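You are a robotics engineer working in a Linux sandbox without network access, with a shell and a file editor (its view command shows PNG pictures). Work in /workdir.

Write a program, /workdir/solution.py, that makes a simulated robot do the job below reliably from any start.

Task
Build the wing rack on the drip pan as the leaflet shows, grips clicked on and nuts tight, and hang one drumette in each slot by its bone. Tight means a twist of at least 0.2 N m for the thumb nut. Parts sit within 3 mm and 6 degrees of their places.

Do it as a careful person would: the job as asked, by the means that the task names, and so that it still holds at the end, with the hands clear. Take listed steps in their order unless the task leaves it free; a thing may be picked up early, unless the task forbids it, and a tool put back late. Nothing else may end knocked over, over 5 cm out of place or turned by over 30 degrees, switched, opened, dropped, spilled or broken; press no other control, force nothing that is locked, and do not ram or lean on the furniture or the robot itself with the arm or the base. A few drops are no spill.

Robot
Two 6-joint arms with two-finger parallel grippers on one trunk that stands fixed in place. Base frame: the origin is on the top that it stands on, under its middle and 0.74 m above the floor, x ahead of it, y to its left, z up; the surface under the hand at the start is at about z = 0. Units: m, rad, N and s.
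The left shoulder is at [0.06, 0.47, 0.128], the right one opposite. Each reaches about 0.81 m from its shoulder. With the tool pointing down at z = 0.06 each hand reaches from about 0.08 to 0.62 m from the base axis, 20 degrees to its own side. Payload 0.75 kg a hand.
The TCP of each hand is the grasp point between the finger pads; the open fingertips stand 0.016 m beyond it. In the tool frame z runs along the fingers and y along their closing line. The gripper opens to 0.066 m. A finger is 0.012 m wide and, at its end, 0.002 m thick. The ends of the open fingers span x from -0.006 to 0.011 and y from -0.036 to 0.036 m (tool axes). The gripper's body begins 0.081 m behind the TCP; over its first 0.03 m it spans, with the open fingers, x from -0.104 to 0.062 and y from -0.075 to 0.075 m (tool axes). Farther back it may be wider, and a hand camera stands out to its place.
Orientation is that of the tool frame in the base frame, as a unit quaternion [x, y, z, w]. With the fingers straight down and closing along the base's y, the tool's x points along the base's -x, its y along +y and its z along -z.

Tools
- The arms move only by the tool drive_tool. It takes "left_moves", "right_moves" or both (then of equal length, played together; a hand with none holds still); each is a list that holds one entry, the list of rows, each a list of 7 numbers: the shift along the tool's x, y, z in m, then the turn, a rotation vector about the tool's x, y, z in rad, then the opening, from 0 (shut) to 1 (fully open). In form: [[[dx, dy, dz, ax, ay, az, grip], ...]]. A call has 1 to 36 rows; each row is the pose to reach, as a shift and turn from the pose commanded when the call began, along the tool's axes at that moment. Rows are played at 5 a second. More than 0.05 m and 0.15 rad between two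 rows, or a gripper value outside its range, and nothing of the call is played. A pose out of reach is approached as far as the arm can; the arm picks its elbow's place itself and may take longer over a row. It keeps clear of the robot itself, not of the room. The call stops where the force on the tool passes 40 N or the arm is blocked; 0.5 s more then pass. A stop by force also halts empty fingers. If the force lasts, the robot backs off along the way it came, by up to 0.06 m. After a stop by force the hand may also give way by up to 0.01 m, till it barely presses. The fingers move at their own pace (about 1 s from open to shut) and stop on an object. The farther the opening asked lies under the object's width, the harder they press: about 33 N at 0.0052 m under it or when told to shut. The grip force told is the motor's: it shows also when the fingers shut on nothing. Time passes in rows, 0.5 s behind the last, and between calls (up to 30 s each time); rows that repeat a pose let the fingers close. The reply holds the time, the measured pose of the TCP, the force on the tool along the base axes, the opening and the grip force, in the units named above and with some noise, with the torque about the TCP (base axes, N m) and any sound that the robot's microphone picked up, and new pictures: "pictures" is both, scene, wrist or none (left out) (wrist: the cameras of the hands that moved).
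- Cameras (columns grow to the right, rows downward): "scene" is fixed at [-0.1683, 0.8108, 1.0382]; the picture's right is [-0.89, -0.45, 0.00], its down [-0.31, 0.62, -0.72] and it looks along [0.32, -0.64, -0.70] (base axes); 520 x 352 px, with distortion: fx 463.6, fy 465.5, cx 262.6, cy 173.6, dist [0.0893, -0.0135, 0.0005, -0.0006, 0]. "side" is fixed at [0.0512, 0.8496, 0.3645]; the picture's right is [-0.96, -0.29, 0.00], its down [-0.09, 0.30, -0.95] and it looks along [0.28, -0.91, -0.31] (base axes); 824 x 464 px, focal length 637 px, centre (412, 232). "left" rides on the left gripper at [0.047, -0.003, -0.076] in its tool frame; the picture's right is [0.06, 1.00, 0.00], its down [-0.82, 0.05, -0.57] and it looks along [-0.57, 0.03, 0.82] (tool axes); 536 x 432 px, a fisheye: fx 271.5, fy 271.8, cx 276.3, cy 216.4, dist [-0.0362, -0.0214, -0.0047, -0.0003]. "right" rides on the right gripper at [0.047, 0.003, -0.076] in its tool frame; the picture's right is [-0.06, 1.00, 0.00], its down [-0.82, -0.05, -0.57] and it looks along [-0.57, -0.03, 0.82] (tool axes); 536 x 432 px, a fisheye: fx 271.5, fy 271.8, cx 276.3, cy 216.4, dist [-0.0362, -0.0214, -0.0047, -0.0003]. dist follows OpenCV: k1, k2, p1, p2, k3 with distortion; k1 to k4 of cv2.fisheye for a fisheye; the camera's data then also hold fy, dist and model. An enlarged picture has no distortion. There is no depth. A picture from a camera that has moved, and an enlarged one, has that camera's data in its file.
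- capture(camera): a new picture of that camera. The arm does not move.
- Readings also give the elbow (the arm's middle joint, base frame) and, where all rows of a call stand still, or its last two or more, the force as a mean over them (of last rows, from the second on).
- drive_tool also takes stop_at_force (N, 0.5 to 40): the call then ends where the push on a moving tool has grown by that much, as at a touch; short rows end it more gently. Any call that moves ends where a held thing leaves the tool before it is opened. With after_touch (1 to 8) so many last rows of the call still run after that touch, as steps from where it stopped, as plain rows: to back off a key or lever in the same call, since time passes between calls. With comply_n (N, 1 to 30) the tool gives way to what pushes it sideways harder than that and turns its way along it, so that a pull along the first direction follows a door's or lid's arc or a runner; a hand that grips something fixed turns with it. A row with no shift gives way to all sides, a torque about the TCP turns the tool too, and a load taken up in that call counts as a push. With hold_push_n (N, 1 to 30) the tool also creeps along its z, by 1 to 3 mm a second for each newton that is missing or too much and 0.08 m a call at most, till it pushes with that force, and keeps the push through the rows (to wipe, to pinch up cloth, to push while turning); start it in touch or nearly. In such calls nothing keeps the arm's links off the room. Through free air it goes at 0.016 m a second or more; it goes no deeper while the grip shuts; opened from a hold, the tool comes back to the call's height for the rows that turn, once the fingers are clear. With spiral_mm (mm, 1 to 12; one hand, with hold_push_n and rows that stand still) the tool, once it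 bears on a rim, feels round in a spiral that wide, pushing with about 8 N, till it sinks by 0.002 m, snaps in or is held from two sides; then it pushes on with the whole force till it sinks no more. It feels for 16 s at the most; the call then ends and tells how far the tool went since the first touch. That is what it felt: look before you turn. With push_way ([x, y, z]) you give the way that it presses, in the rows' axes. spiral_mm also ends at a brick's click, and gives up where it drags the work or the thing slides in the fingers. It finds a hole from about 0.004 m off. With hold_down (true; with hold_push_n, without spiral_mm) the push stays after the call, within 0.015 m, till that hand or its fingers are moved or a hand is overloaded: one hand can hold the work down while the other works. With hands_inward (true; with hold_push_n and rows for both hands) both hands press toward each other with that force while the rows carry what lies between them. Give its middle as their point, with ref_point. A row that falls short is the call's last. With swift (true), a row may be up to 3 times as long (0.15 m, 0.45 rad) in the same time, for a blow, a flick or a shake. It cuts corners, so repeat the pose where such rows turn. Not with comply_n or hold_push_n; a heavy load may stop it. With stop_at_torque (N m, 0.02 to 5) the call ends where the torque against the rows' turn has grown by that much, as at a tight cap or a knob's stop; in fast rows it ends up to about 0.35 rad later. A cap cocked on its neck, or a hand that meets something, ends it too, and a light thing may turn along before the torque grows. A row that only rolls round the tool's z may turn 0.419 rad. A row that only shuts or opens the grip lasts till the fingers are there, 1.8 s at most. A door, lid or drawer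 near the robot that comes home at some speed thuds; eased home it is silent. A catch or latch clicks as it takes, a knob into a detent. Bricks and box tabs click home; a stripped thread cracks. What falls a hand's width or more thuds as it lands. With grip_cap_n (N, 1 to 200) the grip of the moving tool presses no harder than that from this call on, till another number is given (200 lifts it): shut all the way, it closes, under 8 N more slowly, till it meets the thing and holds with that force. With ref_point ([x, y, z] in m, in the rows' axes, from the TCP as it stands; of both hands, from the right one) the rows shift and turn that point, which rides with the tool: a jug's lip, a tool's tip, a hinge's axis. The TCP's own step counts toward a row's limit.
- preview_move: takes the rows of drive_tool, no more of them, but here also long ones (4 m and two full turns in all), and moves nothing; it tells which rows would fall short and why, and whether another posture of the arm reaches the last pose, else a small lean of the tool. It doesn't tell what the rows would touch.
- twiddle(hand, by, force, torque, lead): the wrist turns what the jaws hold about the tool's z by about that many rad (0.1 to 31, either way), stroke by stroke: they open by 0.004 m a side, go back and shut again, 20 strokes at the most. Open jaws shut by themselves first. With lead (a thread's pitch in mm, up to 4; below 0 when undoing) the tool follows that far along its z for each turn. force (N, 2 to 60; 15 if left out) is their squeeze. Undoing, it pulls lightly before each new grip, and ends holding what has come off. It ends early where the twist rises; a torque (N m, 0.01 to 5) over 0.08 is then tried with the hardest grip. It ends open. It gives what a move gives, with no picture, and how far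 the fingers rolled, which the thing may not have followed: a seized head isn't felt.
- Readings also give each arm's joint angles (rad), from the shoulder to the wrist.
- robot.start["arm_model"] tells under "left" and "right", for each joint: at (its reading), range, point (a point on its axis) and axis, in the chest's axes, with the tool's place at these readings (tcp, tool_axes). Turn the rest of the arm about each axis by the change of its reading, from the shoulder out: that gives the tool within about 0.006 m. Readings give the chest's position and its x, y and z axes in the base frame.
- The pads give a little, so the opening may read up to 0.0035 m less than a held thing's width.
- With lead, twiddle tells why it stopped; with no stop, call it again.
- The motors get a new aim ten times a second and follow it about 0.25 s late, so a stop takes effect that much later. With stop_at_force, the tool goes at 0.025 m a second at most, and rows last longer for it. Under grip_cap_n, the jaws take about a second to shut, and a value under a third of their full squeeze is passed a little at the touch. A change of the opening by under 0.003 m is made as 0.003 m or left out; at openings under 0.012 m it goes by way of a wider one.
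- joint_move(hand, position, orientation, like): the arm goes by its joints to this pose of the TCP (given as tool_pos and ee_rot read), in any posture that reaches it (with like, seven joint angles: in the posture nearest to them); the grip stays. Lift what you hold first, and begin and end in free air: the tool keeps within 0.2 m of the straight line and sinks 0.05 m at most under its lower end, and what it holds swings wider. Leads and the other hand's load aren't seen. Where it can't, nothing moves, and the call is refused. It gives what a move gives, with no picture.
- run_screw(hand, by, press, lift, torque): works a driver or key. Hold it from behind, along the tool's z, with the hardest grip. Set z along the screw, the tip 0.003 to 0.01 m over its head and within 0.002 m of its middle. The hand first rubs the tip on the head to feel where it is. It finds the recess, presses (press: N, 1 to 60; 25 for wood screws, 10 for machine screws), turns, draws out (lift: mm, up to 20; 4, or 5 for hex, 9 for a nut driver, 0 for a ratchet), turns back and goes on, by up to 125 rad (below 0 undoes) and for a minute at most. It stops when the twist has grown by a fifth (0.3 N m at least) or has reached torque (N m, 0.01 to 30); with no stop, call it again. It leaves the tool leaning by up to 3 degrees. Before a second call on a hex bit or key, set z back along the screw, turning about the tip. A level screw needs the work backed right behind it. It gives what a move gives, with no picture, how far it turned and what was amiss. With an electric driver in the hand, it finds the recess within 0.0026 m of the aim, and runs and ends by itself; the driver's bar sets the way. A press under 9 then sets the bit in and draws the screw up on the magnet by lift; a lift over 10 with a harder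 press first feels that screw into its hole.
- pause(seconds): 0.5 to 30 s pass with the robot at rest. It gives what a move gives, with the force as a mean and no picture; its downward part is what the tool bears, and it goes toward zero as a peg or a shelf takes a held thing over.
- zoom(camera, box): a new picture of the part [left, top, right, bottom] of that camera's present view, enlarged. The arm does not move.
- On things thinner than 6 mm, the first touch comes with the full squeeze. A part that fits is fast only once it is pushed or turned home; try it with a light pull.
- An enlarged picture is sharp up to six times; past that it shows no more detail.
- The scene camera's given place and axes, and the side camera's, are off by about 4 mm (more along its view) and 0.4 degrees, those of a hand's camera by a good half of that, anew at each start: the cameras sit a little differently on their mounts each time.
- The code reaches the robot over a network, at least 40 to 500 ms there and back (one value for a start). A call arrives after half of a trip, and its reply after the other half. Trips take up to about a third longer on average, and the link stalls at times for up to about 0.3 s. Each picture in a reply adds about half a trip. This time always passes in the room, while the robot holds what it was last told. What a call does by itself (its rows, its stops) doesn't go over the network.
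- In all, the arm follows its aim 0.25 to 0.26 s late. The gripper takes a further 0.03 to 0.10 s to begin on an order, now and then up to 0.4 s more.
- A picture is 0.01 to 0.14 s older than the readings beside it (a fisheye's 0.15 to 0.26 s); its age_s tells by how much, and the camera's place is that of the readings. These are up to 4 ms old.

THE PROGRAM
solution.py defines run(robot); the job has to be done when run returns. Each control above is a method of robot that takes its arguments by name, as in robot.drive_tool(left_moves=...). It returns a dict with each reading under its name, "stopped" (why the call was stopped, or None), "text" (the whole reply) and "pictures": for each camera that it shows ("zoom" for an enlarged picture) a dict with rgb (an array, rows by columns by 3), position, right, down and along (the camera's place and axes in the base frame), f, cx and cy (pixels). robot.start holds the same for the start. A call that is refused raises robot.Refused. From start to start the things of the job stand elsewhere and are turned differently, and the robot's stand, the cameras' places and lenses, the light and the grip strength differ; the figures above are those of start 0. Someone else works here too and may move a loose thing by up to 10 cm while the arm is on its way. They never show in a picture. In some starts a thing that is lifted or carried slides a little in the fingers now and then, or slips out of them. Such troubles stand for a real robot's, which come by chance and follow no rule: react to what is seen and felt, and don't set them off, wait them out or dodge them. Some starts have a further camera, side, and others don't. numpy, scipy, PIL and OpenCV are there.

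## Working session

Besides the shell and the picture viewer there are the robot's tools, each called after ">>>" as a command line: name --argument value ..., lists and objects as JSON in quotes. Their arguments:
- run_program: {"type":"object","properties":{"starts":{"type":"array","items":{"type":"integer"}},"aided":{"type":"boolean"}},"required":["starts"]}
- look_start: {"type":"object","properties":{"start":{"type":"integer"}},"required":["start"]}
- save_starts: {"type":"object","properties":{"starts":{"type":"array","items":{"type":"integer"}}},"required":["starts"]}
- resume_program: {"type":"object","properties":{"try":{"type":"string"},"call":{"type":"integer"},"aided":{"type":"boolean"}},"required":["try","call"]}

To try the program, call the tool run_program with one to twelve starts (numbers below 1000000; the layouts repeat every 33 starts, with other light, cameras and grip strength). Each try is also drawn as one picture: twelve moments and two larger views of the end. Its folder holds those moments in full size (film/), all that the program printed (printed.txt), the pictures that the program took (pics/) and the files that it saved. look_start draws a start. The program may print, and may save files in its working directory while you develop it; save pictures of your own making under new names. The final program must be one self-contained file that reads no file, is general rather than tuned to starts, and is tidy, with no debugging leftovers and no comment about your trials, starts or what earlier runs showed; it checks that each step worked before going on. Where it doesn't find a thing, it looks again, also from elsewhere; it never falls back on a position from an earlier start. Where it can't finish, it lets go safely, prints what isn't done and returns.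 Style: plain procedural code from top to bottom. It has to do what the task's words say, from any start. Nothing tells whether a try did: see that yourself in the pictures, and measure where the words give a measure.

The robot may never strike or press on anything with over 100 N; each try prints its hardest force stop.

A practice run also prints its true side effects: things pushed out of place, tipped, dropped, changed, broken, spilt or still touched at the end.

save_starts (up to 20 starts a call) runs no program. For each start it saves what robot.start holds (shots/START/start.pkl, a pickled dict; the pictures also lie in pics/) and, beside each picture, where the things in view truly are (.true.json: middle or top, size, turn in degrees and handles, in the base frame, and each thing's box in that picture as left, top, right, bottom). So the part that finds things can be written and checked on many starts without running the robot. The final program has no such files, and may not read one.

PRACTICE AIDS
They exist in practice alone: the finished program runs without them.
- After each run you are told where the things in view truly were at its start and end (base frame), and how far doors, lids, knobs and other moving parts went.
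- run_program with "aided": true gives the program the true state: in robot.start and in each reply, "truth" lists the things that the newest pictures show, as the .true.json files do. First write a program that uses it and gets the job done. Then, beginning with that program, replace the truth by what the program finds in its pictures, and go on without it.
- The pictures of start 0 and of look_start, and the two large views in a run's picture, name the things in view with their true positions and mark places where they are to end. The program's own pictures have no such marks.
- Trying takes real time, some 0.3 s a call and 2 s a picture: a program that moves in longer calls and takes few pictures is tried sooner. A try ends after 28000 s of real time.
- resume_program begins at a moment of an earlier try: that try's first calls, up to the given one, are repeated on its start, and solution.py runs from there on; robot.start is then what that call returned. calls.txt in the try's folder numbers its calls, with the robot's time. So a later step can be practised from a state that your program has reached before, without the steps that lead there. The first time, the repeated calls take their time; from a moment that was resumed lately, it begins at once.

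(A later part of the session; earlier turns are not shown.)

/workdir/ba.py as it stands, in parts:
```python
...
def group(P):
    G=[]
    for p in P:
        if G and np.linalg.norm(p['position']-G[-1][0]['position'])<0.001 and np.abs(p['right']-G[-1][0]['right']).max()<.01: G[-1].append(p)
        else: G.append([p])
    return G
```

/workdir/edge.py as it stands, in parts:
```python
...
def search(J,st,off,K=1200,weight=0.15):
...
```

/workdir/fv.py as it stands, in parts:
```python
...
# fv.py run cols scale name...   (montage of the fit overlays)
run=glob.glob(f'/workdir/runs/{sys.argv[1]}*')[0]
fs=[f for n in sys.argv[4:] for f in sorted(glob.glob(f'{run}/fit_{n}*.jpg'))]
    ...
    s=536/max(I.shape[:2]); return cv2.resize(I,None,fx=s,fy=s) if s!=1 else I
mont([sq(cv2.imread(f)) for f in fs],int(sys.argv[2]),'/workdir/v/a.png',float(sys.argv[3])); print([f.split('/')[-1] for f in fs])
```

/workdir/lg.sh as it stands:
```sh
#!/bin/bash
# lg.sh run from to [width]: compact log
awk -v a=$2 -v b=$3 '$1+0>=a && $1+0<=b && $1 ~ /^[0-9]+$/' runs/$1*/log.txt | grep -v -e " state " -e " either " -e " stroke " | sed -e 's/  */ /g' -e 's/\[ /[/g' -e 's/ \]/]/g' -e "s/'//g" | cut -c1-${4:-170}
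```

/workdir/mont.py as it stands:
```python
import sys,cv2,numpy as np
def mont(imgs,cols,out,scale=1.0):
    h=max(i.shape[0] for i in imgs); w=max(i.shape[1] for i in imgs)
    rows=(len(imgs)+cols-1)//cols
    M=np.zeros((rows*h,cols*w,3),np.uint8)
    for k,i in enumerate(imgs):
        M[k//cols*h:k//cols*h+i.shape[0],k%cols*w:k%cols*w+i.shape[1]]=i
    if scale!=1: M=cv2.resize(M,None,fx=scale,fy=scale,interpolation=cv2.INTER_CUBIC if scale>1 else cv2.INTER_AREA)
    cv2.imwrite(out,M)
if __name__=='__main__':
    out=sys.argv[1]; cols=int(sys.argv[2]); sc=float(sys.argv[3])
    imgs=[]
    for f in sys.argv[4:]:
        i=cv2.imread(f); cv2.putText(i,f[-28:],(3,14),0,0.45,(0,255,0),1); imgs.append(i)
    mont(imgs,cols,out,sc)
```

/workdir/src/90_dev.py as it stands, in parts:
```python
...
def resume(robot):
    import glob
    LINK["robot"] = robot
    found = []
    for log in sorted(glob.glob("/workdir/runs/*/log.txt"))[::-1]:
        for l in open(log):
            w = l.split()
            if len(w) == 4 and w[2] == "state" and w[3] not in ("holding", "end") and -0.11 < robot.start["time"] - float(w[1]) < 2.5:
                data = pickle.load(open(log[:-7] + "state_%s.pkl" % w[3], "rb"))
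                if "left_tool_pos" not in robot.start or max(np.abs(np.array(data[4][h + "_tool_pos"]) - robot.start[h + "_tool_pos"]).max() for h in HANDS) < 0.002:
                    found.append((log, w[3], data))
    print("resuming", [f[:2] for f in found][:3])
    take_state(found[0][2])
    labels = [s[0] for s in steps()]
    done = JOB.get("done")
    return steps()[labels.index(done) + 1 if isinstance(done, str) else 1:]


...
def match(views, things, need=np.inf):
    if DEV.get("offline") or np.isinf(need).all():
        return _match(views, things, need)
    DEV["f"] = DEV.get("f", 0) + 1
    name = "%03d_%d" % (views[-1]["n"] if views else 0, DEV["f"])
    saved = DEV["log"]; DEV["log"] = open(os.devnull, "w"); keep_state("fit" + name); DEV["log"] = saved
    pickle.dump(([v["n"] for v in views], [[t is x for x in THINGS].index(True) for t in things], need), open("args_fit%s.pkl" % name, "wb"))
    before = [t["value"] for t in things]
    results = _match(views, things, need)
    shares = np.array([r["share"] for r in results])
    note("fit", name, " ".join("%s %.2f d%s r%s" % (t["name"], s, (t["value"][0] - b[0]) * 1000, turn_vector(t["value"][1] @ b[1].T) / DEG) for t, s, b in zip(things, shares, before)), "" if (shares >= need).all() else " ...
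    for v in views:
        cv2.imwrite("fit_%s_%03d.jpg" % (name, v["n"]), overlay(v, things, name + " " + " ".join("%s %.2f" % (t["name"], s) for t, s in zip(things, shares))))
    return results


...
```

>>> run_program --starts '[133,134,135,136,137,139,148,149,150,156]'

```text
start 133: the program ran to its end; ended at 1275 s after 782 calls; force stops 0; side effects: none; picture: runs/037_start133/film.png
truly, at the start (base frame, m): drip pan middle [0.324, -0.033, 0.019], turned -90.0 degrees; steam cup middle [0.161, -0.364, 0.014], turned -89.0 degrees; rack post middle [0.361, -0.226, 0.07], turned -92.0 degrees; rack post middle [0.449, -0.228, 0.07], turned -92.0 degrees; slotted rack plate middle [0.281, 0.165, 0.03], turned -91.0 degrees; glazed drumette middle [0.243, 0.361, 0.047], turned 105.0 degrees; glazed drumette middle [0.258, 0.301, 0.047], turned 172.0 degrees; glazed drumette middle [0.306, 0.377, 0.047], turned -121.0 degrees; glazed drumette middle [0.323, 0.317, 0.047], turned -54.0 degrees; glazed drumette middle [0.371, 0.394, 0.047], turned 13.0 degrees; glazed drumette middle [0.386, 0.335, 0.047], turned 80.0 degrees; glazed drumette middle [0.284, -0.4, 0.047], turned 119.0 degrees; glazed drumette middle [0.282, -0.463, 0.047], turned -174.0 degrees; glazed drumette middle [0.35, -0.403, 0.047], turned -107.0 degrees; glazed drumette middle [0.349, -0.465, 0.047], turned -40.0 degrees; glazed drumette middle [0.417, -0.405, 0.047], turned 27.0 degrees
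truly, at the end (base frame, m): drip pan middle [0.253, -0.041, 0.019], turned -88.0 degrees; steam cup middle [0.254, -0.041, 0.018], turned -57.0 degrees; rack post middle [0.117, -0.044, 0.066], turned 0.0 degrees; rack post middle [0.389, -0.037, 0.066], turned 1.0 degrees; slotted rack plate middle [0.254, -0.04, 0.121], turned -88.0 degrees; glazed drumette middle [0.273, -0.009, 0.088], turned 92.0 degrees; glazed drumette middle [0.359, -0.008, 0.088], turned 121.0 degrees; glazed drumette middle [0.19, -0.012, 0.088], turned 146.0 degrees; glazed drumette middle [0.231, -0.012, 0.088], turned -116.0 degrees; glazed drumette middle [0.147, -0.014, 0.088], turned -90.0 degrees; glazed drumette middle [0.316, -0.009, 0.088], turned 41.0 degrees; glazed drumette middle [0.234, -0.069, 0.088], turned -169.0 degrees; glazed drumette middle [0.277, -0.068, 0.088], turned -93.0 degrees; glazed drumette middle [0.318, -0.068, 0.088], turned -51.0 degrees; glazed drumette middle [0.151, -0.071, 0.088], turned 60.0 degrees; glazed drumette middle [0.359, -0.065, 0.088], turned 90.0 degrees
The rack is built and all twelve drumettes hang.

start 134: the program ran to its end; ended at 1389 s after 871 calls; force stops 0; side effects: none; picture: runs/037_start134/film.png
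truly, at the start (base frame, m): drip pan middle [0.373, 0.01, 0.019], turned -90.0 degrees; steam cup middle [0.182, -0.161, 0.018], turned -53.0 degrees; rack post middle [0.394, -0.184, 0.07], turned -86.0 degrees; rack post middle [0.482, -0.177, 0.07], turned -86.0 degrees; slotted rack plate middle [0.327, 0.213, 0.03], turned -90.0 degrees; glazed drumette middle [0.307, 0.398, 0.047], turned 100.0 degrees; glazed drumette middle [0.318, 0.336, 0.047], turned 167.0 degrees; glazed drumette middle [0.372, 0.408, 0.047], turned -126.0 degrees; glazed drumette middle [0.383, 0.347, 0.047], turned -59.0 degrees; glazed drumette middle [0.438, 0.421, 0.047], turned 8.0 degrees; glazed drumette middle [0.448, 0.36, 0.047], turned 75.0 degrees; glazed drumette middle [0.242, -0.325, 0.047], turned 116.0 degrees; glazed drumette middle [0.237, -0.388, 0.047], turned -177.0 degrees; glazed drumette middle [0.308, -0.332, 0.047], turned -110.0 degrees; glazed drumette middle [0.303, -0.394, 0.047], turned -43.0 degrees; glazed drumette middle [0.374, -0.337, 0.047], turned 24.0 degrees
truly, at the end (base frame, m): drip pan middle [0.244, 0.039, 0.019], turned -89.0 degrees; steam cup middle [0.244, 0.04, 0.018], turned -88.0 degrees; rack post middle [0.38, 0.041, 0.066], turned 0.0 degrees; rack post middle [0.108, 0.038, 0.066], turned -90.0 degrees; slotted rack plate middle [0.244, 0.04, 0.121], turned -89.0 degrees; glazed drumette middle [0.139, 0.068, 0.088], turned 32.0 degrees; glazed drumette middle [0.348, 0.073, 0.088], turned 118.0 degrees; glazed drumette middle [0.222, 0.07, 0.088], turned 119.0 degrees; glazed drumette middle [0.306, 0.069, 0.088], turned -117.0 degrees; glazed drumette middle [0.181, 0.068, 0.088], turned -89.0 degrees; glazed drumette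 middle [0.265, 0.069, 0.088], turned 12.0 degrees; glazed drumette middle [0.307, 0.012, 0.088], turned 166.0 degrees; glazed drumette middle [0.264, 0.01, 0.088], turned -114.0 degrees; glazed drumette middle [0.348, 0.012, 0.088], turned -79.0 degrees; glazed drumette middle [0.139, 0.008, 0.088], turned 4.0 degrees; glazed drumette middle [0.222, 0.011, 0.088], turned 92.0 degrees
The rack is built and all twelve drumettes hang.

start 135: the program ran to its end; ended at 1368 s after 844 calls; force stops 0; side effects: none; picture: runs/037_start135/film.png
truly, at the start (base frame, m): drip pan middle [0.292, 0.058, 0.019], turned -95.0 degrees; steam cup middle [0.001, -0.153, 0.014], turned 80.0 degrees; rack post middle [0.363, -0.135, 0.07], turned -90.0 degrees; rack post middle [0.451, -0.135, 0.07], turned -90.0 degrees; slotted rack plate middle [0.323, 0.255, 0.03], turned -90.0 degrees; glazed drumette middle [0.218, 0.465, 0.047], turned 79.0 degrees; glazed drumette middle [0.206, 0.404, 0.047], turned 146.0 degrees; glazed drumette middle [0.282, 0.452, 0.047], turned -147.0 degrees; glazed drumette middle [0.271, 0.391, 0.047], turned -80.0 degrees; glazed drumette middle [0.348, 0.44, 0.047], turned -13.0 degrees; glazed drumette middle [0.336, 0.38, 0.047], turned 54.0 degrees; glazed drumette middle [0.222, -0.259, 0.047], turned 121.0 degrees; glazed drumette middle [0.221, -0.321, 0.047], turned -172.0 degrees; glazed drumette middle [0.288, -0.26, 0.047], turned -105.0 degrees; glazed drumette middle [0.288, -0.321, 0.047], turned -38.0 degrees; glazed drumette middle [0.354, -0.259, 0.047], turned 29.0 degrees
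truly, at the end (base frame, m): drip pan middle [0.251, 0.057, 0.019], turned -93.0 degrees; steam cup middle [0.25, 0.056, 0.018], turned 78.0 degrees; rack post middle [0.115, 0.063, 0.066], turned -93.0 degrees; rack post middle [0.386, 0.051, 0.066], turned -4.0 degrees; slotted rack plate middle [0.251, 0.058, 0.121], turned -93.0 degrees; glazed drumette middle [0.19, 0.09, 0.088], turned -8.0 degrees; glazed drumette middle [0.316, 0.084, 0.088], turned 84.0 degrees; glazed drumette middle [0.146, 0.093, 0.088], turned 116.0 degrees; glazed drumette middle [0.357, 0.082, 0.088], turned -124.0 degrees; glazed drumette middle [0.23, 0.087, 0.088], turned -119.0 degrees; glazed drumette middle [0.274, 0.087, 0.088], turned -9.0 degrees; glazed drumette middle [0.227, 0.028, 0.088], turned 146.0 degrees; glazed drumette middle [0.144, 0.032, 0.088], turned -150.0 degrees; glazed drumette middle [0.354, 0.023, 0.088], turned -76.0 degrees; glazed drumette middle [0.27, 0.026, 0.088], turned 29.0 degrees; glazed drumette middle [0.312, 0.025, 0.088], turned 58.0 degrees
The rack is built and all twelve drumettes hang.

start 136: the program ran to its end; ended at 1360 s after 847 calls; force stops 0; side effects: none; picture: runs/037_start136/film.png
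truly, at the start (base frame, m): drip pan middle [0.373, 0.06, 0.019], turned -90.0 degrees; steam cup middle [0.355, -0.467, 0.014], turned -63.0 degrees; rack post middle [0.364, -0.141, 0.07], turned -90.0 degrees; rack post middle [0.452, -0.141, 0.07], turned -90.0 degrees; slotted rack plate middle [0.362, 0.247, 0.03], turned -90.0 degrees; glazed drumette middle [0.227, 0.467, 0.047], turned 77.0 degrees; glazed drumette middle [0.212, 0.406, 0.047], turned 144.0 degrees; glazed drumette middle [0.29, 0.452, 0.047], turned -149.0 degrees; glazed drumette middle [0.277, 0.391, 0.047], turned -82.0 degrees; glazed drumette middle [0.356, 0.438, 0.047], turned -15.0 degrees; glazed drumette middle [0.342, 0.378, 0.047], turned 52.0 degrees; glazed drumette middle [0.248, -0.262, 0.047], turned 124.0 degrees; glazed drumette middle [0.251, -0.324, 0.047], turned -169.0 degrees; glazed drumette middle [0.314, -0.26, 0.047], turned -102.0 degrees; glazed drumette middle [0.318, -0.321, 0.047], turned -35.0 degrees; glazed drumette middle [0.381, -0.256, 0.047], turned 32.0 degrees
truly, at the end (base frame, m): drip pan middle [0.25, 0.054, 0.019], turned -92.0 degrees; steam cup middle [0.25, 0.054, 0.018], turned 24.0 degrees; rack post middle [0.385, 0.049, 0.066], turned -93.0 degrees; rack post middle [0.114, 0.06, 0.066], turned -4.0 degrees; slotted rack plate middle [0.249, 0.055, 0.121], turned -92.0 degrees; glazed drumette middle [0.188, 0.087, 0.088], turned -34.0 degrees; glazed drumette middle [0.146, 0.09, 0.088], turned 88.0 degrees; glazed drumette middle [0.228, 0.087, 0.088], turned 146.0 degrees; glazed drumette middle [0.314, 0.083, 0.088], turned -151.0 degrees; glazed drumette middle [0.272, 0.084, 0.088], turned -91.0 degrees; glazed drumette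 middle [0.357, 0.081, 0.088], turned -30.0 degrees; glazed drumette middle [0.142, 0.03, 0.088], turned 147.0 degrees; glazed drumette middle [0.226, 0.025, 0.088], turned -119.0 degrees; glazed drumette middle [0.352, 0.022, 0.088], turned -92.0 degrees; glazed drumette middle [0.268, 0.026, 0.088], turned 8.0 degrees; glazed drumette middle [0.311, 0.025, 0.088], turned 57.0 degrees
The rack is built and all twelve drumettes hang.

start 137: the program ran to its end; ended at 1646 s after 832 calls; force stops 0; side effects: none; picture: runs/037_start137/film.png
truly, at the start (base frame, m): drip pan middle [0.316, 0.069, 0.019], turned -92.0 degrees; steam cup middle [0.108, 0.036, 0.014], turned 60.0 degrees; rack post middle [0.34, -0.16, 0.07], turned -83.0 degrees; rack post middle [0.427, -0.15, 0.07], turned -83.0 degrees; slotted rack plate middle [0.323, 0.255, 0.03], turned -90.0 degrees; glazed drumette middle [0.33, 0.499, 0.047], turned 64.0 degrees; glazed drumette middle [0.303, 0.443, 0.047], turned 131.0 degrees; glazed drumette middle [0.389, 0.47, 0.047], turned -162.0 degrees; glazed drumette middle [0.362, 0.414, 0.047], turned -95.0 degrees; glazed drumette middle [0.449, 0.441, 0.047], turned -28.0 degrees; glazed drumette middle [0.422, 0.386, 0.047], turned 39.0 degrees; glazed drumette middle [0.26, -0.303, 0.047], turned 125.0 degrees; glazed drumette middle [0.264, -0.365, 0.047], turned -168.0 degrees; glazed drumette middle [0.326, -0.299, 0.047], turned -101.0 degrees; glazed drumette middle [0.33, -0.361, 0.047], turned -34.0 degrees; glazed drumette middle [0.392, -0.294, 0.047], turned 33.0 degrees
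truly, at the end (base frame, m): drip pan middle [0.251, 0.053, 0.019], turned -93.0 degrees; steam cup middle [0.25, 0.053, 0.018], turned 27.0 degrees; rack post middle [0.386, 0.045, 0.066], turned -5.0 degrees; rack post middle [0.115, 0.06, 0.066], turned -3.0 degrees; slotted rack plate middle [0.25, 0.052, 0.121], turned -93.0 degrees; glazed drumette middle [0.146, 0.087, 0.088], turned -36.0 degrees; glazed drumette middle [0.314, 0.077, 0.088], turned 31.0 degrees; glazed drumette middle [0.188, 0.085, 0.088], turned 117.0 degrees; glazed drumette middle [0.356, 0.074, 0.088], turned -157.0 degrees; glazed drumette middle [0.23, 0.082, 0.088], turned -121.0 degrees; glazed drumette middle [0.274, 0.079, 0.088], turned -1.0 degrees; glazed drumette middle [0.312, 0.018, 0.088], turned -178.0 degrees; glazed drumette middle [0.228, 0.024, 0.088], turned -122.0 degrees; glazed drumette middle [0.355, 0.016, 0.088], turned -63.0 degrees; glazed drumette middle [0.144, 0.028, 0.088], turned 23.0 degrees; glazed drumette middle [0.27, 0.022, 0.088], turned 112.0 degrees
Trouble: a drumette is not where it was
The rack is built and all twelve drumettes hang.

start 139: the program ran to its end; ended at 1362 s after 844 calls; force stops 0; side effects: none; picture: runs/037_start139/film.png
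truly, at the start (base frame, m): drip pan middle [0.373, 0.06, 0.019], turned -90.0 degrees; steam cup middle [0.13, -0.154, 0.014], turned -155.0 degrees; rack post middle [0.413, -0.135, 0.07], turned -90.0 degrees; rack post middle [0.501, -0.135, 0.07], turned -90.0 degrees; slotted rack plate middle [0.344, 0.263, 0.03], turned -86.0 degrees; glazed drumette middle [0.326, 0.454, 0.047], turned 108.0 degrees; glazed drumette middle [0.344, 0.395, 0.047], turned 175.0 degrees; glazed drumette middle [0.388, 0.473, 0.047], turned -118.0 degrees; glazed drumette middle [0.408, 0.414, 0.047], turned -51.0 degrees; glazed drumette middle [0.452, 0.494, 0.047], turned 16.0 degrees; glazed drumette middle [0.47, 0.435, 0.047], turned 83.0 degrees; glazed drumette middle [0.153, -0.274, 0.047], turned 123.0 degrees; glazed drumette middle [0.155, -0.337, 0.047], turned -170.0 degrees; glazed drumette middle [0.22, -0.273, 0.047], turned -103.0 degrees; glazed drumette middle [0.222, -0.335, 0.047], turned -36.0 degrees; glazed drumette middle [0.286, -0.27, 0.047], turned 31.0 degrees
truly, at the end (base frame, m): drip pan middle [0.243, 0.054, 0.019], turned -91.0 degrees; steam cup middle [0.244, 0.055, 0.018], turned -155.0 degrees; rack post middle [0.107, 0.057, 0.066], turned -92.0 degrees; rack post middle [0.379, 0.052, 0.066], turned -3.0 degrees; slotted rack plate middle [0.242, 0.055, 0.121], turned -91.0 degrees; glazed drumette middle [0.305, 0.084, 0.088], turned 28.0 degrees; glazed drumette middle [0.136, 0.085, 0.088], turned 90.0 degrees; glazed drumette middle [0.221, 0.084, 0.088], turned 148.0 degrees; glazed drumette middle [0.346, 0.082, 0.088], turned -116.0 degrees; glazed drumette middle [0.179, 0.084, 0.088], turned -59.0 degrees; glazed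 drumette middle [0.263, 0.083, 0.088], turned 24.0 degrees; glazed drumette middle [0.179, 0.025, 0.088], turned 152.0 degrees; glazed drumette middle [0.137, 0.027, 0.088], turned 118.0 degrees; glazed drumette middle [0.306, 0.023, 0.088], turned -90.0 degrees; glazed drumette middle [0.222, 0.024, 0.088], turned -62.0 degrees; glazed drumette middle [0.347, 0.024, 0.088], turned 59.0 degrees
The rack is built and all twelve drumettes hang.

start 148: the program ran to its end; ended at 1620 s after 943 calls; force stops 0; side effects: none; picture: runs/037_start148/film.png
truly, at the start (base frame, m): drip pan middle [0.369, 0.064, 0.019], turned -90.0 degrees; steam cup middle [0.146, -0.338, 0.014], turned -163.0 degrees; rack post middle [0.413, -0.135, 0.07], turned -90.0 degrees; rack post middle [0.501, -0.135, 0.07], turned -90.0 degrees; slotted rack plate middle [0.325, 0.26, 0.03], turned -91.0 degrees; glazed drumette middle [0.29, 0.491, 0.047], turned 70.0 degrees; glazed drumette middle [0.268, 0.432, 0.047], turned 137.0 degrees; glazed drumette middle [0.351, 0.468, 0.047], turned -156.0 degrees; glazed drumette middle [0.331, 0.409, 0.047], turned -89.0 degrees; glazed drumette middle [0.414, 0.446, 0.047], turned -22.0 degrees; glazed drumette middle [0.393, 0.388, 0.047], turned 45.0 degrees; glazed drumette middle [0.272, -0.258, 0.047], turned 121.0 degrees; glazed drumette middle [0.272, -0.321, 0.047], turned -172.0 degrees; glazed drumette middle [0.338, -0.259, 0.047], turned -105.0 degrees; glazed drumette middle [0.339, -0.321, 0.047], turned -38.0 degrees; glazed drumette middle [0.405, -0.259, 0.047], turned 29.0 degrees
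truly, at the end (base frame, m): drip pan middle [0.235, 0.062, 0.019], turned -94.0 degrees; steam cup middle [0.235, 0.063, 0.018], turned 13.0 degrees; rack post middle [0.1, 0.071, 0.066], turned -5.0 degrees; rack post middle [0.371, 0.053, 0.066], turned -6.0 degrees; slotted rack plate middle [0.235, 0.062, 0.121], turned -94.0 degrees; glazed drumette middle [0.174, 0.096, 0.088], turned -35.0 degrees; glazed drumette middle [0.3, 0.087, 0.088], turned 58.0 degrees; glazed drumette middle [0.216, 0.094, 0.088], turned 117.0 degrees; glazed drumette middle [0.34, 0.084, 0.088], turned 177.0 degrees; glazed drumette middle [0.258, 0.089, 0.088], turned -88.0 degrees; glazed drumette middle [0.133, 0.1, 0.088], turned -65.0 degrees; glazed drumette middle [0.128, 0.041, 0.088], turned -179.0 degrees; glazed drumette middle [0.253, 0.031, 0.088], turned -123.0 degrees; glazed drumette middle [0.297, 0.028, 0.088], turned -97.0 degrees; glazed drumette middle [0.214, 0.035, 0.088], turned -1.0 degrees; glazed drumette middle [0.338, 0.026, 0.088], turned 55.0 degrees
Trouble: a cup is not where it was
Trouble: the right hand did not get to where it was sent
The rack is built and all twelve drumettes hang.

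start 149: the program ran to its end; ended at 1585 s after 882 calls; force stops 0; side effects: none; picture: runs/037_start149/film.png
truly, at the start (base frame, m): drip pan middle [0.373, -0.04, 0.019], turned -90.0 degrees; steam cup middle [0.276, -0.536, 0.014], turned -142.0 degrees; rack post middle [0.413, -0.235, 0.07], turned -90.0 degrees; rack post middle [0.501, -0.235, 0.07], turned -90.0 degrees; slotted rack plate middle [0.336, 0.17, 0.03], turned -89.0 degrees; glazed drumette middle [0.286, 0.36, 0.047], turned 89.0 degrees; glazed drumette middle [0.284, 0.298, 0.047], turned 156.0 degrees; glazed drumette middle [0.351, 0.358, 0.047], turned -137.0 degrees; glazed drumette middle [0.351, 0.296, 0.047], turned -70.0 degrees; glazed drumette middle [0.418, 0.357, 0.047], turned -3.0 degrees; glazed drumette middle [0.417, 0.296, 0.047], turned 64.0 degrees; glazed drumette middle [0.272, -0.359, 0.047], turned 121.0 degrees; glazed drumette middle [0.271, -0.421, 0.047], turned -172.0 degrees; glazed drumette middle [0.338, -0.36, 0.047], turned -105.0 degrees; glazed drumette middle [0.338, -0.421, 0.047], turned -38.0 degrees; glazed drumette middle [0.404, -0.359, 0.047], turned 29.0 degrees
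truly, at the end (base frame, m): drip pan middle [0.256, -0.046, 0.019], turned -89.0 degrees; steam cup middle [0.255, -0.046, 0.018], turned -57.0 degrees; rack post middle [0.12, -0.048, 0.066], turned -1.0 degrees; rack post middle [0.392, -0.044, 0.066], turned 0.0 degrees; slotted rack plate middle [0.255, -0.046, 0.121], turned -89.0 degrees; glazed drumette middle [0.276, -0.015, 0.088], turned 42.0 degrees; glazed drumette middle [0.193, -0.016, 0.088], turned 89.0 degrees; glazed drumette middle [0.232, -0.015, 0.088], turned 180.0 degrees; glazed drumette middle [0.358, -0.015, 0.088], turned -123.0 degrees; glazed drumette middle [0.15, -0.018, 0.088], turned -60.0 degrees; glazed drumette middle [0.317, -0.015, 0.088], turned 41.0 degrees; glazed drumette middle [0.317, -0.075, 0.088], turned 157.0 degrees; glazed drumette middle [0.275, -0.075, 0.088], turned -93.0 degrees; glazed drumette middle [0.36, -0.074, 0.088], turned -64.0 degrees; glazed drumette middle [0.233, -0.076, 0.088], turned 64.0 degrees; glazed drumette middle [0.149, -0.077, 0.088], turned 117.0 degrees
The rack is built and all twelve drumettes hang.

start 150: the program ran to its end; ended at 1530 s after 888 calls; force stops 0; side effects: none; picture: runs/037_start150/film.png
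truly, at the start (base frame, m): drip pan middle [0.373, -0.04, 0.019], turned -90.0 degrees; steam cup middle [0.555, -0.347, 0.014], turned -25.0 degrees; rack post middle [0.413, -0.235, 0.07], turned -90.0 degrees; rack post middle [0.501, -0.235, 0.07], turned -90.0 degrees; slotted rack plate middle [0.345, 0.164, 0.03], turned -98.0 degrees; glazed drumette middle [0.35, 0.364, 0.047], turned 91.0 degrees; glazed drumette middle [0.351, 0.302, 0.047], turned 158.0 degrees; glazed drumette middle [0.416, 0.365, 0.047], turned -135.0 degrees; glazed drumette middle [0.418, 0.303, 0.047], turned -68.0 degrees; glazed drumette middle [0.482, 0.367, 0.047], turned -1.0 degrees; glazed drumette middle [0.484, 0.305, 0.047], turned 66.0 degrees; glazed drumette middle [0.237, -0.376, 0.047], turned 104.0 degrees; glazed drumette middle [0.218, -0.436, 0.047], turned 171.0 degrees; glazed drumette middle [0.3, -0.397, 0.047], turned -122.0 degrees; glazed drumette middle [0.282, -0.456, 0.047], turned -55.0 degrees; glazed drumette middle [0.364, -0.415, 0.047], turned 12.0 degrees
truly, at the end (base frame, m): drip pan middle [0.254, -0.042, 0.019], turned -89.0 degrees; steam cup middle [0.253, -0.042, 0.018], turned -52.0 degrees; rack post middle [0.118, -0.045, 0.066], turned 0.0 degrees; rack post middle [0.39, -0.038, 0.066], turned -1.0 degrees; slotted rack plate middle [0.253, -0.042, 0.121], turned -89.0 degrees; glazed drumette middle [0.147, -0.014, 0.088], turned 34.0 degrees; glazed drumette middle [0.357, -0.01, 0.088], turned 122.0 degrees; glazed drumette middle [0.231, -0.013, 0.088], turned 176.0 degrees; glazed drumette middle [0.272, -0.013, 0.088], turned -135.0 degrees; glazed drumette middle [0.19, -0.014, 0.088], turned -89.0 degrees; glazed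 drumette middle [0.316, -0.01, 0.088], turned 38.0 degrees; glazed drumette middle [0.358, -0.068, 0.088], turned 128.0 degrees; glazed drumette middle [0.276, -0.072, 0.088], turned -90.0 degrees; glazed drumette middle [0.15, -0.075, 0.088], turned -62.0 degrees; glazed drumette middle [0.234, -0.071, 0.088], turned 35.0 degrees; glazed drumette middle [0.317, -0.068, 0.088], turned 92.0 degrees
The rack is built and all twelve drumettes hang.

start 156: the program ran to its end; ended at 1400 s after 868 calls; force stops 0; side effects: none; picture: runs/037_start156/film.png
truly, at the start (base frame, m): drip pan middle [0.359, 0.061, 0.019], turned -86.0 degrees; steam cup middle [0.59, -0.366, 0.014], turned -108.0 degrees; rack post middle [0.37, -0.128, 0.07], turned -90.0 degrees; rack post middle [0.458, -0.128, 0.07], turned -90.0 degrees; slotted rack plate middle [0.38, 0.264, 0.03], turned -91.0 degrees; glazed drumette middle [0.353, 0.448, 0.047], turned 89.0 degrees; glazed drumette middle [0.352, 0.386, 0.047], turned 156.0 degrees; glazed drumette middle [0.419, 0.446, 0.047], turned -137.0 degrees; glazed drumette middle [0.419, 0.384, 0.047], turned -70.0 degrees; glazed drumette middle [0.486, 0.446, 0.047], turned -3.0 degrees; glazed drumette middle [0.485, 0.384, 0.047], turned 64.0 degrees; glazed drumette middle [0.218, -0.297, 0.047], turned 134.0 degrees; glazed drumette middle [0.232, -0.359, 0.047], turned -159.0 degrees; glazed drumette middle [0.283, -0.284, 0.047], turned -92.0 degrees; glazed drumette middle [0.297, -0.344, 0.047], turned -25.0 degrees; glazed drumette middle [0.348, -0.269, 0.047], turned 42.0 degrees
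truly, at the end (base frame, m): drip pan middle [0.236, 0.061, 0.019], turned -93.0 degrees; steam cup middle [0.237, 0.061, 0.018], turned -20.0 degrees; rack post middle [0.101, 0.068, 0.066], turned -94.0 degrees; rack post middle [0.372, 0.054, 0.066], turned -4.0 degrees; slotted rack plate middle [0.236, 0.061, 0.121], turned -93.0 degrees; glazed drumette middle [0.259, 0.089, 0.088], turned -5.0 degrees; glazed drumette middle [0.133, 0.096, 0.088], turned 87.0 degrees; glazed drumette middle [0.216, 0.091, 0.088], turned 148.0 degrees; glazed drumette middle [0.342, 0.084, 0.088], turned -142.0 degrees; glazed drumette middle [0.175, 0.093, 0.088], turned -91.0 degrees; glazed drumette middle [0.302, 0.086, 0.088], turned -64.0 degrees; glazed drumette middle [0.129, 0.039, 0.088], turned 114.0 degrees; glazed drumette middle [0.171, 0.036, 0.088], turned -121.0 degrees; glazed drumette middle [0.339, 0.026, 0.088], turned -69.0 degrees; glazed drumette middle [0.213, 0.034, 0.088], turned 29.0 degrees; glazed drumette middle [0.298, 0.03, 0.088], turned 57.0 degrees
The rack is built and all twelve drumettes hang.
```

```bash
cd /workdir; ls runs/037_start133 | grep -v -e "^fit_" -e "^view_" -e "^args_" -e "^state_"; cat > sm.py <<'EOF'
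# sm.py batch : one compact summary per run
import sys,glob,re
import numpy as np
def vec(s): return np.array([float(x) for x in s.split()])
for d in sorted(glob.glob(f'/workdir/runs/{sys.argv[1]}*')):
    L=open(d+'/log.txt').read().split('\n'); n=int(d.split('start')[-1])
    out=[]; step=None; info={}
    for l in L:
        w=l.split()
        if len(w)<3: continue
        if w[2]=='STEP': step=' '.join(w[3:]); info[step]=dict(t=float(w[1]),take=0,enter=0,jig=0,tw=[],snap=0,seat=[],tr=[],rej=0,hang=0)
        if step is None: continue
        I=info[step]
        if w[2]=='take': I['take']+=1; I['force']=float(re.search(r'force ([\d.]+)',l).group(1))
        if w[2]=='enter': I['enter']+=1
        if w[2]=='jiggled': I['jig']+=1
        if w[2]=='hang' and w[3]=='in': I['hang']+=1
        if w[2]=='twists': I['tw'].append(re.search(r'\[(.*?)\]',l).group(1).replace('.','').strip())
        if 'snap' in l: I['snap']+=1
        if w[2]=='seated': I['seat'].append([vec(x) for x in re.findall(r'\[(.*?)\]',l)])
        if w[2]=='TROUBLE': I['tr'].append(' '.join(w[3:]))
        if 'REJECTED' in l and not step.startswith('find'): I['rej']+=1
    s=f'{n}(L{n%33}) F{info.get("grip 1",{}).get("force",0):.0f} '
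    for k,I in info.items():
        if k.startswith(('find','last')) and not I['take'] and not I['tr']: continue
        if 'drumette' in k and I['take']==1 and I['hang']==1 and not I['tr'] and not I['rej']: continue
        s+=f"{k.replace('drumette','d').replace('drawing the pan into reach','pan').replace('steam ','').replace(' ','')}:t{I['take']}"+(f"e{I['enter']}" if I['enter'] else '')+('J'*I['jig'])+('S'*I['snap'])+('R'*I['rej'])+(f"h{I['hang']}" if I['hang'] else '')+(' tw['+'|'.join(I['tw'])+']' if I['tw'] else '')+(' !'+'!'.join(I['tr']) if I['tr'] else '')+' '
    last=np.array([I['seat'][-1][0] for k,I in info.items() if k.startswith('last') and I['seat']])
    if len(last): s+=f' | last max {np.abs(last).max(0)}'
    print(s, re.search(r'real [\d]+',L[-3]).group(0) if 'real' in L[-3] else '')
EOF
python sm.py 037
```

```text
calls.txt
film
film.png
log.txt
pics
printed.txt
replies.pkl
solution.py
133(L1) F33 grip1:t1e2S grip2:t1e1JS cup:t1e1 pan:t1 post1:t1e1 post2:t1e1 plate:t1e1 nut1:t3e1 tw[35 39] nut2:t3e1 tw[31 26 33 34 40 46]  | last max [1.6 0.9 2.2] real 2425
134(L2) F33 grip1:t1e2S grip2:t2e1S cup:t1e1 pan:t1 post1:t1e1 post2:t1e1J plate:t1e1J nut1:t3e1 tw[27 28 31 41 37] nut2:t4e1 tw[25 26 29 36 43]  | last max [1.6 2.  2.5] real 2691
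135(L3) F30 grip1:t1e1S grip2:t2e1S cup:t1e1 pan:t1 post1:t1e1 post2:t1e2J plate:t1e1 nut1:t3e1 tw[29 36 35] nut2:t4e1 tw[16 26 31 33 39 34 30 12 21 31]  | last max [1.8 2.6 2.5] real 2544
136(L4) F34 grip1:t1e1S grip2:t2e1S cup:t1e1 pan:t1 post1:t1e1 post2:t1e1 plate:t1e1 nut1:t3e1 tw[31 36 31 17 30 34 38] nut2:t4e1 tw[19 20 15 23 31 30 34 37 13 20]  | last max [2.5 2.5 2. ] real 2501
137(L5) F26 grip1:t1e1S grip2:t2e1S cup:t1e1 pan:t1 post1:t1e1 post2:t1e1J plate:t1e1 nut1:t3e1 tw[28 21  9 -5 16 33 33 29 26 12] nut2:t4e1 tw[29 35 27  8 14 23 27 -1  6 15] leftd5:t1Rh1 !a drumette is not where it was  | last max [1.5 2.2 2.9] real 2966
139(L7) F28 grip1:t1e1S grip2:t2e1S cup:t1e1 pan:t1 post1:t1e1 post2:t1e1 plate:t1e1 nut1:t3e1 tw[24 26 36 38] nut2:t4e1 tw[18 25 30 33 35 37]  | last max [1.6 1.6 3.1] real 2581
148(L16) F33 grip1:t2e1S grip2:t2e1S cup:t2e1 !a cup is not where it was!the right hand did not get to where it was sent pan:t1 post1:t1e2 post2:t1e1 plate:t1e2 nut1:t3e1 tw[12 19 32 33 30 30 24 21 32 28] nut2:t4e1 tw[30 31 40 44]  | last max [1.8 2.  2.8] real 2862
149(L17) F33 grip1:t1e4S grip2:t2e1S cup:t1e1 pan:t1 post1:t1e1 post2:t1e1 plate:t1e1 nut1:t3e1 tw[19 30 29 41 39] nut2:t4e1 tw[26 37 29 15 26 34 36]  | last max [1.7 2.5 2.2] real 2748
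150(L18) F33 grip1:t1e1S grip2:t3e1S cup:t1e1 pan:t1 post1:t1e1 post2:t1e1 plate:t1e2J nut1:t3e1 tw[23 16 23 38 39] nut2:t3e1 tw[24 39 34 27 21 14 26 41]  | last max [1.6 3.  2.5] real 2839
156(L24) F27 grip1:t1e1S grip2:t2e1S cup:t1e1 pan:t1 post1:t1e1 post2:t1e1J plate:t1e1 nut1:t3e1 tw[22 11 18 25 34 27 13 16 29 33] nut2:t6e1 tw[7 10 11 16 17 14 18 16 19 19|31 20  8 17 33 33  9 14 20 -1]  | last max [1.3 1.8 2.5] real 2612
```

```bash
cd /workdir && grep -h "heard" runs/037*/log.txt | sed -e 's/.*heard/heard/' | cut -c1-60 | sort | uniq -c; grep -h " \* " runs/037*/log.txt | grep -v -e heard -e "torque grew" | cut -c13-130 | sed -e 's/[0-9.]\+/N/g' | sort | uniq -c | sort -rn | head; a=$(grep -m1 "STEP steam" runs/037_start148/log.txt | awk '{print $1}'); ./lg.sh 037_start148 $a $((a+45)) 260 | grep -v " best "; a=$(grep -m1 "STEP left drumette 5" runs/037_start137/log.txt | awk '{print $1}'); ./lg.sh 037_start137 $a $((a+22)) 200
```

```text
     20 heard: snap
      4   * drive_tool None right hand out of reach, approached as far as the arm can: row N (row N: the arm would meet the ro
 151 345.7 STEP steam cup
 156 364.3 fit 044_62 cup 0.56 d[0.3 0.8 -0.7] r[-0.1 0. -0.] 
 156 364.3 inspected cup [147.1 -335.8 1.3] lean [-0.1 0. 0.] low 1.26
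 156 364.3 plan cup right cost 2.47 open 62.00 tool [-3.4 -0. -9.4] [-0. 3.4 -9.4] from [147.1 -335.8 1.3] to [0. 0. 4.]
 159 375.1 fit 045_63 cup 0.55 d[-0.2 0.3 -0.1] r[0.2 0.3 -0.2] 
 160 376.7 * drive_tool None right hand out of reach, approached as far as the arm can: row 3 (row 3: the arm would meet the robots body; short by 0.007 m and 0.0 rad)
 161 377.6 * drive_tool None right hand out of reach, approached as far as the arm can: row 1 (row 1: the arm would meet the robots body; short by 0.008 m and 0.017 rad)
 162 378.4 * drive_tool None right hand out of reach, approached as far as the arm can: row 1 (row 1: the arm would meet the robots body; short by 0.003 m and 0.017 rad)
 169 385.5 * drive_tool None right hand out of reach, approached as far as the arm can: row 1 (row 1: the arm would meet the robots body; short by 0.003 m and 0.0 rad)
 178 395.6 take cup miss [2.7 2.1 -28.6] width 0.00 force 25.70 moved [-1.4 -0.6 27.4]
 180 399.1 TROUBLE a cup is not where it was
 185 409.0 TROUBLE the right hand did not get to where it was sent
 192 418.6 fit 049_64 cup 0.69 d[-0.6 -0.7 -0.1] r[0.1 0. -0.] 
 196 430.5 fit 051_65 cup 0.56 d[0.3 -0.1 -0.6] r[-0.1 0. -0.] 
 196 430.5 inspected cup [147.2 -335.8 1.4] lean [-0.1 0. 0.] low 1.36
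 196 430.5 plan cup right cost 2.51 open 62.00 tool [-0. -3.4 -9.4] [-0. 3.4 -9.4] from [147.2 -335.8 1.4] to [0. 0. 4.]
 602 1236.8 best drumette 0 of 2 first 0.50 27 top [(0, 0.5, 27), (1, 0.52, 24)]
 602 1236.8 fit 116_127 drumette 0.50 d[-0.6 0.4 1.2] r[0.2 -0.3 2.5] plate 0.65 d[0.1 0.1 0.1] r[-0.1 -0. 0.] 
 602 1236.8 seated drumette [-0.7 0.4 1.2] lean [0.2 -0.3 2.5]
 602 1236.8 STEP left drumette 5
 602 1236.8 plan drumette left cost 0.21 open 38.00 tool [1.6 0. -9.9] [0.8 -1.5 -9.9] from [324.7 499.4 4.9] to [-63. 29.7 45.7]
 604 1243.0 best drumette 0 of 2 first 0.30 4 top [(0, 0.3, 4), (1, 0.28, -1)]
 604 1243.0 fit 117_128 drumette 0.28 d[0. 0. 0.] r[0. 0. 0.] REJECTED
 604 1243.0 TROUBLE a drumette is not where it was
 609 1250.9 fit 119_129 drumette 0.56 d[3.2 1.1 0.1] r[0. 0.4 2.4] 
 609 1250.9 plan drumette left cost 0.21 open 38.00 tool [1.6 0.2 -9.9] [0.8 -1.5 -9.9] from [384. 470.6 4.8] to [-63. 29.7 45.7]
 611 1254.6 best drumette 0 of 2 first 0.45 15 top [(0, 0.45, 15), (1, 0.43, 11)]
 611 1254.6 fit 120_130 drumette 0.43 d[0.6 0.4 2.] r[0.1 -0.3 12.5] 
 615 1262.3 take drumette miss [-0.3 -0. 1.] width 16.60 force 26.40 moved [0.1 0.4 -1.3]
 619 1270.5 fit 122_131 plate 0.60 d[0.2 1. 0.9] r[-0.2 -0.2 -0.3] 
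 619 1270.5 best drumette 0 of 2 first 0.46 30 top [(0, 0.46, 30), (1, 0.46, 24)]
 619 1270.5 fit 122_132 drumette 0.46 d[-1.2 -1.8 0.6] r[1.3 -0.6 -0.1] plate 0.60 d[-0. 0.1 0.8] r[-0.1 -0.2 -0.] 
```

```bash
cd /workdir && for r in 134 135 137 150 156; do echo == $r; grep -B4 -A5 jiggled runs/037_start$r/log.txt | grep -e enter -e sink -e jigg -e home -e "^--" | sed -e 's/  */ /g' -e 's/miss.*off/off/' | cut -c1-110; done; grep -h -e "enter plate" runs/037*/log.txt | sed -e 's/  */ /g' | cut -c1-120
```

```text
== 134
 251 443.7 sink [ 1.2 1. 18.4]
 252 444.5 sink [ 0.3 0.8 13.4]
 253 445.5 sink [0.9 0.7 9.1]
 254 446.5 sink [0.7 1. 7.8]
 255 452.3 jiggled [-0. -0.1 3.8]
 256 453.1 sink [ 0.2 -0.2 3.1]
 257 454.6 home post off [ 0.7 -1.4 0.1] [-2.5, 0.6, 9.9]
--
 285 495.6 enter plate off [ 0.2 -0.7 11.8] depth 18.00 turn [ 0. -0.1 0.3]
 286 496.8 sink [-0.4 -1.7 9.8]
 287 502.6 jiggled [-1.9 -0.6 4.5]
 288 503.4 sink [-0.6 -0.8 4.2]
 289 504.5 home plate off [-0.7 -0.7 1.1] [0.1, 0.6, 4.0]
== 135
 228 430.1 sink [ 1.2 0.7 22.1]
 229 431.1 sink [ 1.4 1.1 16.9]
 230 432.1 sink [ 1.1 1. 13.8]
 231 432.8 sink [ 1.6 1.5 11.3]
 232 438.6 jiggled [0.4 0.8 7.7]
 233 439.6 sink [0.9 1. 4.3]
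 234 441.2 home post off [ 1.2 -0.2 0.1] [-0.5, 2.1, 11.1]
== 137
 226 490.5 sink [-1.2 -0.4 18.1]
 227 491.6 sink [-1. -0.5 14.6]
 228 492.6 sink [-1. -0.2 11.5]
 229 493.7 sink [-1. -0.3 9.4]
 230 499.9 jiggled [-1.1 0.2 5.7]
 231 501.0 sink [-1. 0.3 3.6]
 232 502.8 home post off [-0.5 -0.7 0.2] [-0.3, 2.9, 11.2]
== 150
 309 576.9 enter plate off [-0.1 -1.4 13.8] depth 18.00 turn [-0.5 -0.1 -0.3]
 310 578.0 sink [-0.9 -1.2 9.5]
 311 579.1 sink [-0.9 -1.9 9.6]
 312 585.1 jiggled [-0.7 -1.3 9.5]
 313 586.0 sink [-0.6 -1.4 9.5]
 314 587.3 home plate off [-1.1 -3.4 9.3] [-1.2, -0.8, 10.2]
== 156
 224 423.7 enter post off [ 0.8 -0.1 30.9] depth 34.00 turn [ 0.3 -0.2 -0.1]
 225 424.6 sink [ 1.3 1.2 31. ]
 226 430.4 jiggled [ 0.2 0.6 25.8]
 227 431.4 sink [ 0.5 0.3 21.4]
 228 432.3 sink [ 0.5 0.6 17.1]
 229 433.3 sink [ 0.6 0.6 12.2]
 230 434.2 sink [0.5 0.4 7.3]
 231 435.0 sink [0.8 0.3 3.5]
 245 438.5 enter plate miss [ 0.1 -0.5 -0.3] off [ 0.2 0.1 11.8] depth 18.00 turn [ 0.3 -0.3 0.3]
 285 495.6 enter plate miss [0. 0.4 0.4] off [ 0.2 -0.7 11.8] depth 18.00 turn [ 0. -0.1 0.3]
 264 484.4 enter plate miss [ 0.3 -0.3 0.6] off [-0.3 -0.3 12.4] depth 18.00 turn [-0.3 -0.3 -0.4]
 262 474.2 enter plate miss [-0.5 -0.3 1.3] off [ 0. -0.1 11.9] depth 18.00 turn [-0.3 -0.1 0.4]
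 263 559.6 enter plate miss [ 0. -0.5 -1.6] off [ 0.3 1.2 10.5] depth 18.00 turn [0.4 0.3 0.3]
 264 467.8 enter plate miss [-0.2 -0.4 1.7] off [ 0.4 0. 11.1] depth 18.00 turn [0.3 0.1 0.2]
 322 637.3 enter plate miss [-0.3 1.4 -1.6] off [-0.5 0.8 18. ] depth 18.00 turn [-0.2 0.1 0.5]
 331 648.0 enter plate miss [-0.2 -0.3 0.8] off [ 0.7 -0.8 13.7] depth 18.00 turn [-0.2 -0.1 0.1]
 304 578.7 enter plate miss [ 0.4 -0.2 -0.2] off [ 0.5 0.1 14.3] depth 18.00 turn [ 0.4 -0.3 0.2]
 309 576.9 enter plate miss [ 0.4 -1.3 0.1] off [-0.1 -1.4 13.8] depth 18.00 turn [-0.5 -0.1 -0.3]
 330 608.0 enter plate miss [0.3 0.1 1.9] off [-0.8 -0.3 10.2] depth 18.00 turn [ 0.1 0.1 -0.2]
 263 481.5 enter plate miss [ 0.4 0.1 -0.4] off [ 0.4 -0.8 12.4] depth 18.00 turn [-0. -0. -0.1]
```

```bash
cd /workdir && ls runs/037_start133/film | head -30; ls runs/037_start133/pics | wc -l; ls runs/037_start133/pics | tail -5; du -sh runs/037_start133; df -h /workdir | tail -1; python - <<'EOF'
import glob,cv2
from mont import mont
out=[]
for d in sorted(glob.glob('/workdir/runs/037*')):
    f=sorted(glob.glob(d+'/film/*'))
    f=[x for x in f if x.endswith('.png') or x.endswith('.jpg')]
    I=cv2.imread(f[11]); print(f[11],I.shape)
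    I=I[60:300,120:440]; I=cv2.resize(I,None,fx=1.2,fy=1.2,interpolation=cv2.INTER_CUBIC)
    cv2.putText(I,d[-3:],(3,16),0,0.5,(255,255,0),1); out.append(I)
mont(out,4,'/workdir/v/a.png',1.0)
EOF
```

```text
00_0s.png
01_39s.png
02_83s.png
03_139s.png
04_207s.png
05_304s.png
06_430s.png
07_600s.png
08_825s.png
09_963s.png
10_1125s.png
11_1275s.png
392
831_zoom.png
833_right.json
833_right.png
834_zoom.json
834_zoom.png
385M	runs/037_start133
/dev/vda        252G  8.7G   73G  11% /
/workdir/runs/037_start133/film/11_1275s.png (400, 640, 3)
/workdir/runs/037_start134/film/11_1389s.png (400, 640, 3)
/workdir/runs/037_start135/film/11_1368s.png (400, 640, 3)
/workdir/runs/037_start136/film/11_1360s.png (400, 640, 3)
/workdir/runs/037_start137/film/11_1646s.png (400, 640, 3)
/workdir/runs/037_start139/film/11_1362s.png (400, 640, 3)
/workdir/runs/037_start148/film/11_1620s.png (400, 640, 3)
/workdir/runs/037_start149/film/11_1585s.png (400, 640, 3)
/workdir/runs/037_start150/film/11_1530s.png (400, 640, 3)
/workdir/runs/037_start156/film/11_1400s.png (400, 640, 3)
```

View /workdir/v/a.png

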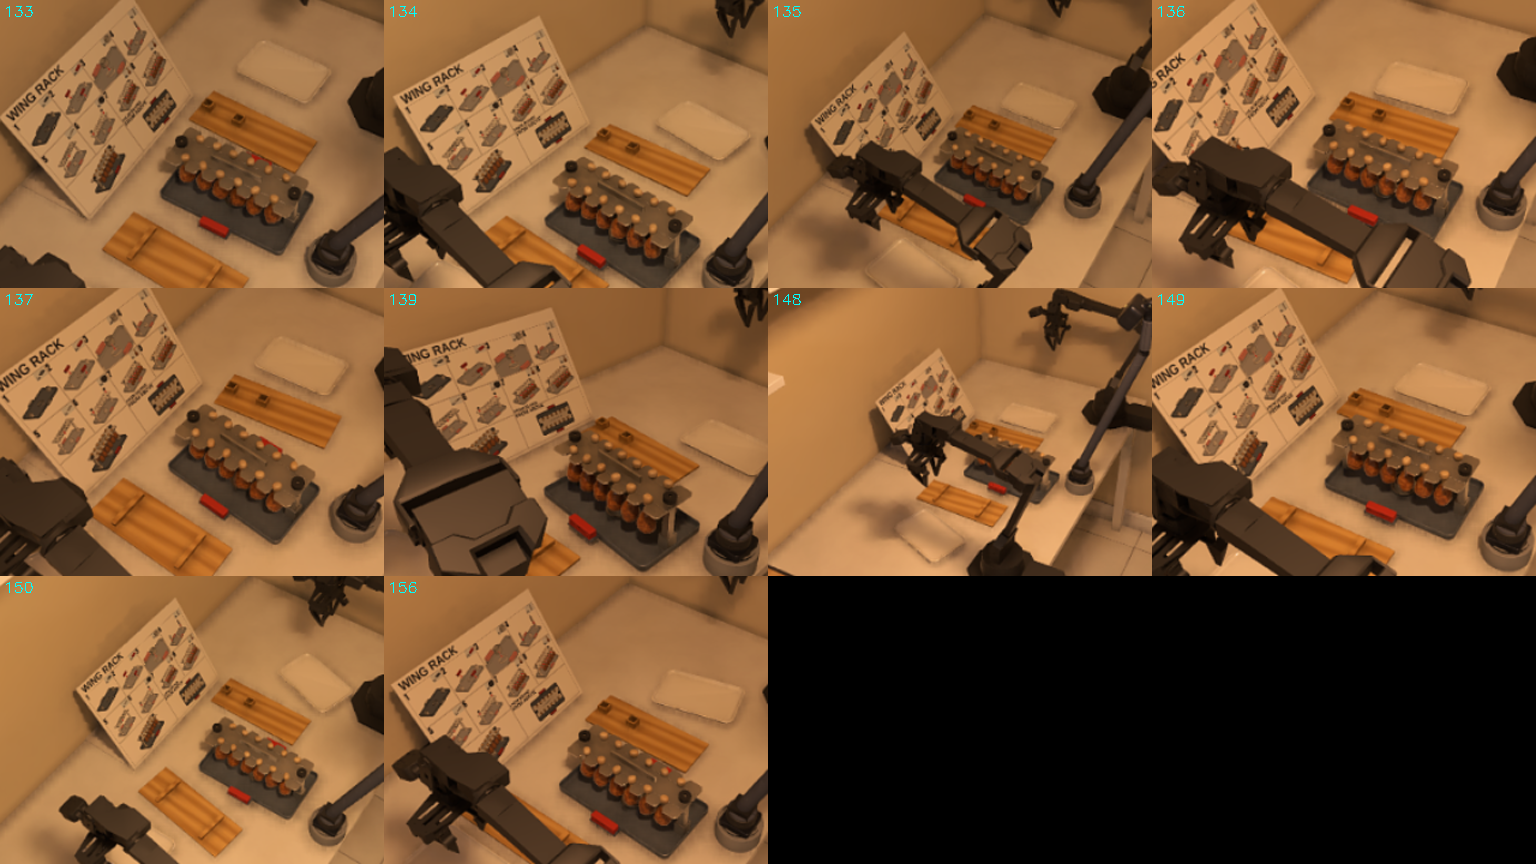

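```bash
cd /workdir && ls v | head -50; ls *.png 2>/dev/null | head -20; ls runs | head -40 | tr '\n' ' '
```

```text
a.png
b.png
b_cup.png
b_grip.png
b_nut.png
c.png
nut.png
o1.txt
prep_032_start66.pkl
prep_032_start69.pkl
prep_032_start70.pkl
prep_032_start71.pkl
prep_032_start72.pkl
prep_032_start73.pkl
prep_032_start74.pkl
prep_032_start75.pkl
prep_032_start76.pkl
prep_032_start77.pkl
prep_033_start101.pkl
prep_033_start79.pkl
prep_033_start82.pkl
prep_033_start83.pkl
prep_033_start84.pkl
prep_033_start90.pkl
prep_033_start92.pkl
prof
003_start0 004_start0 005_start0 006_start0 007_start0 007_start4 008_start0 008_start4 009_start0 010_start0 010_start18 010_start23 010_start24 010_start5 010_start9 011_start0 012_start0 013_start0 014_start0 015_start0 016_start0 017_start0 018_start0 019_start0 020_start0 021_start0 022_start0 023_start0 024_start0 025_start0 026_start0 027_start0 028_start0 029_start0 030_start0 031_start34 031_start35 031_start36 031_start37 031_start38 
```

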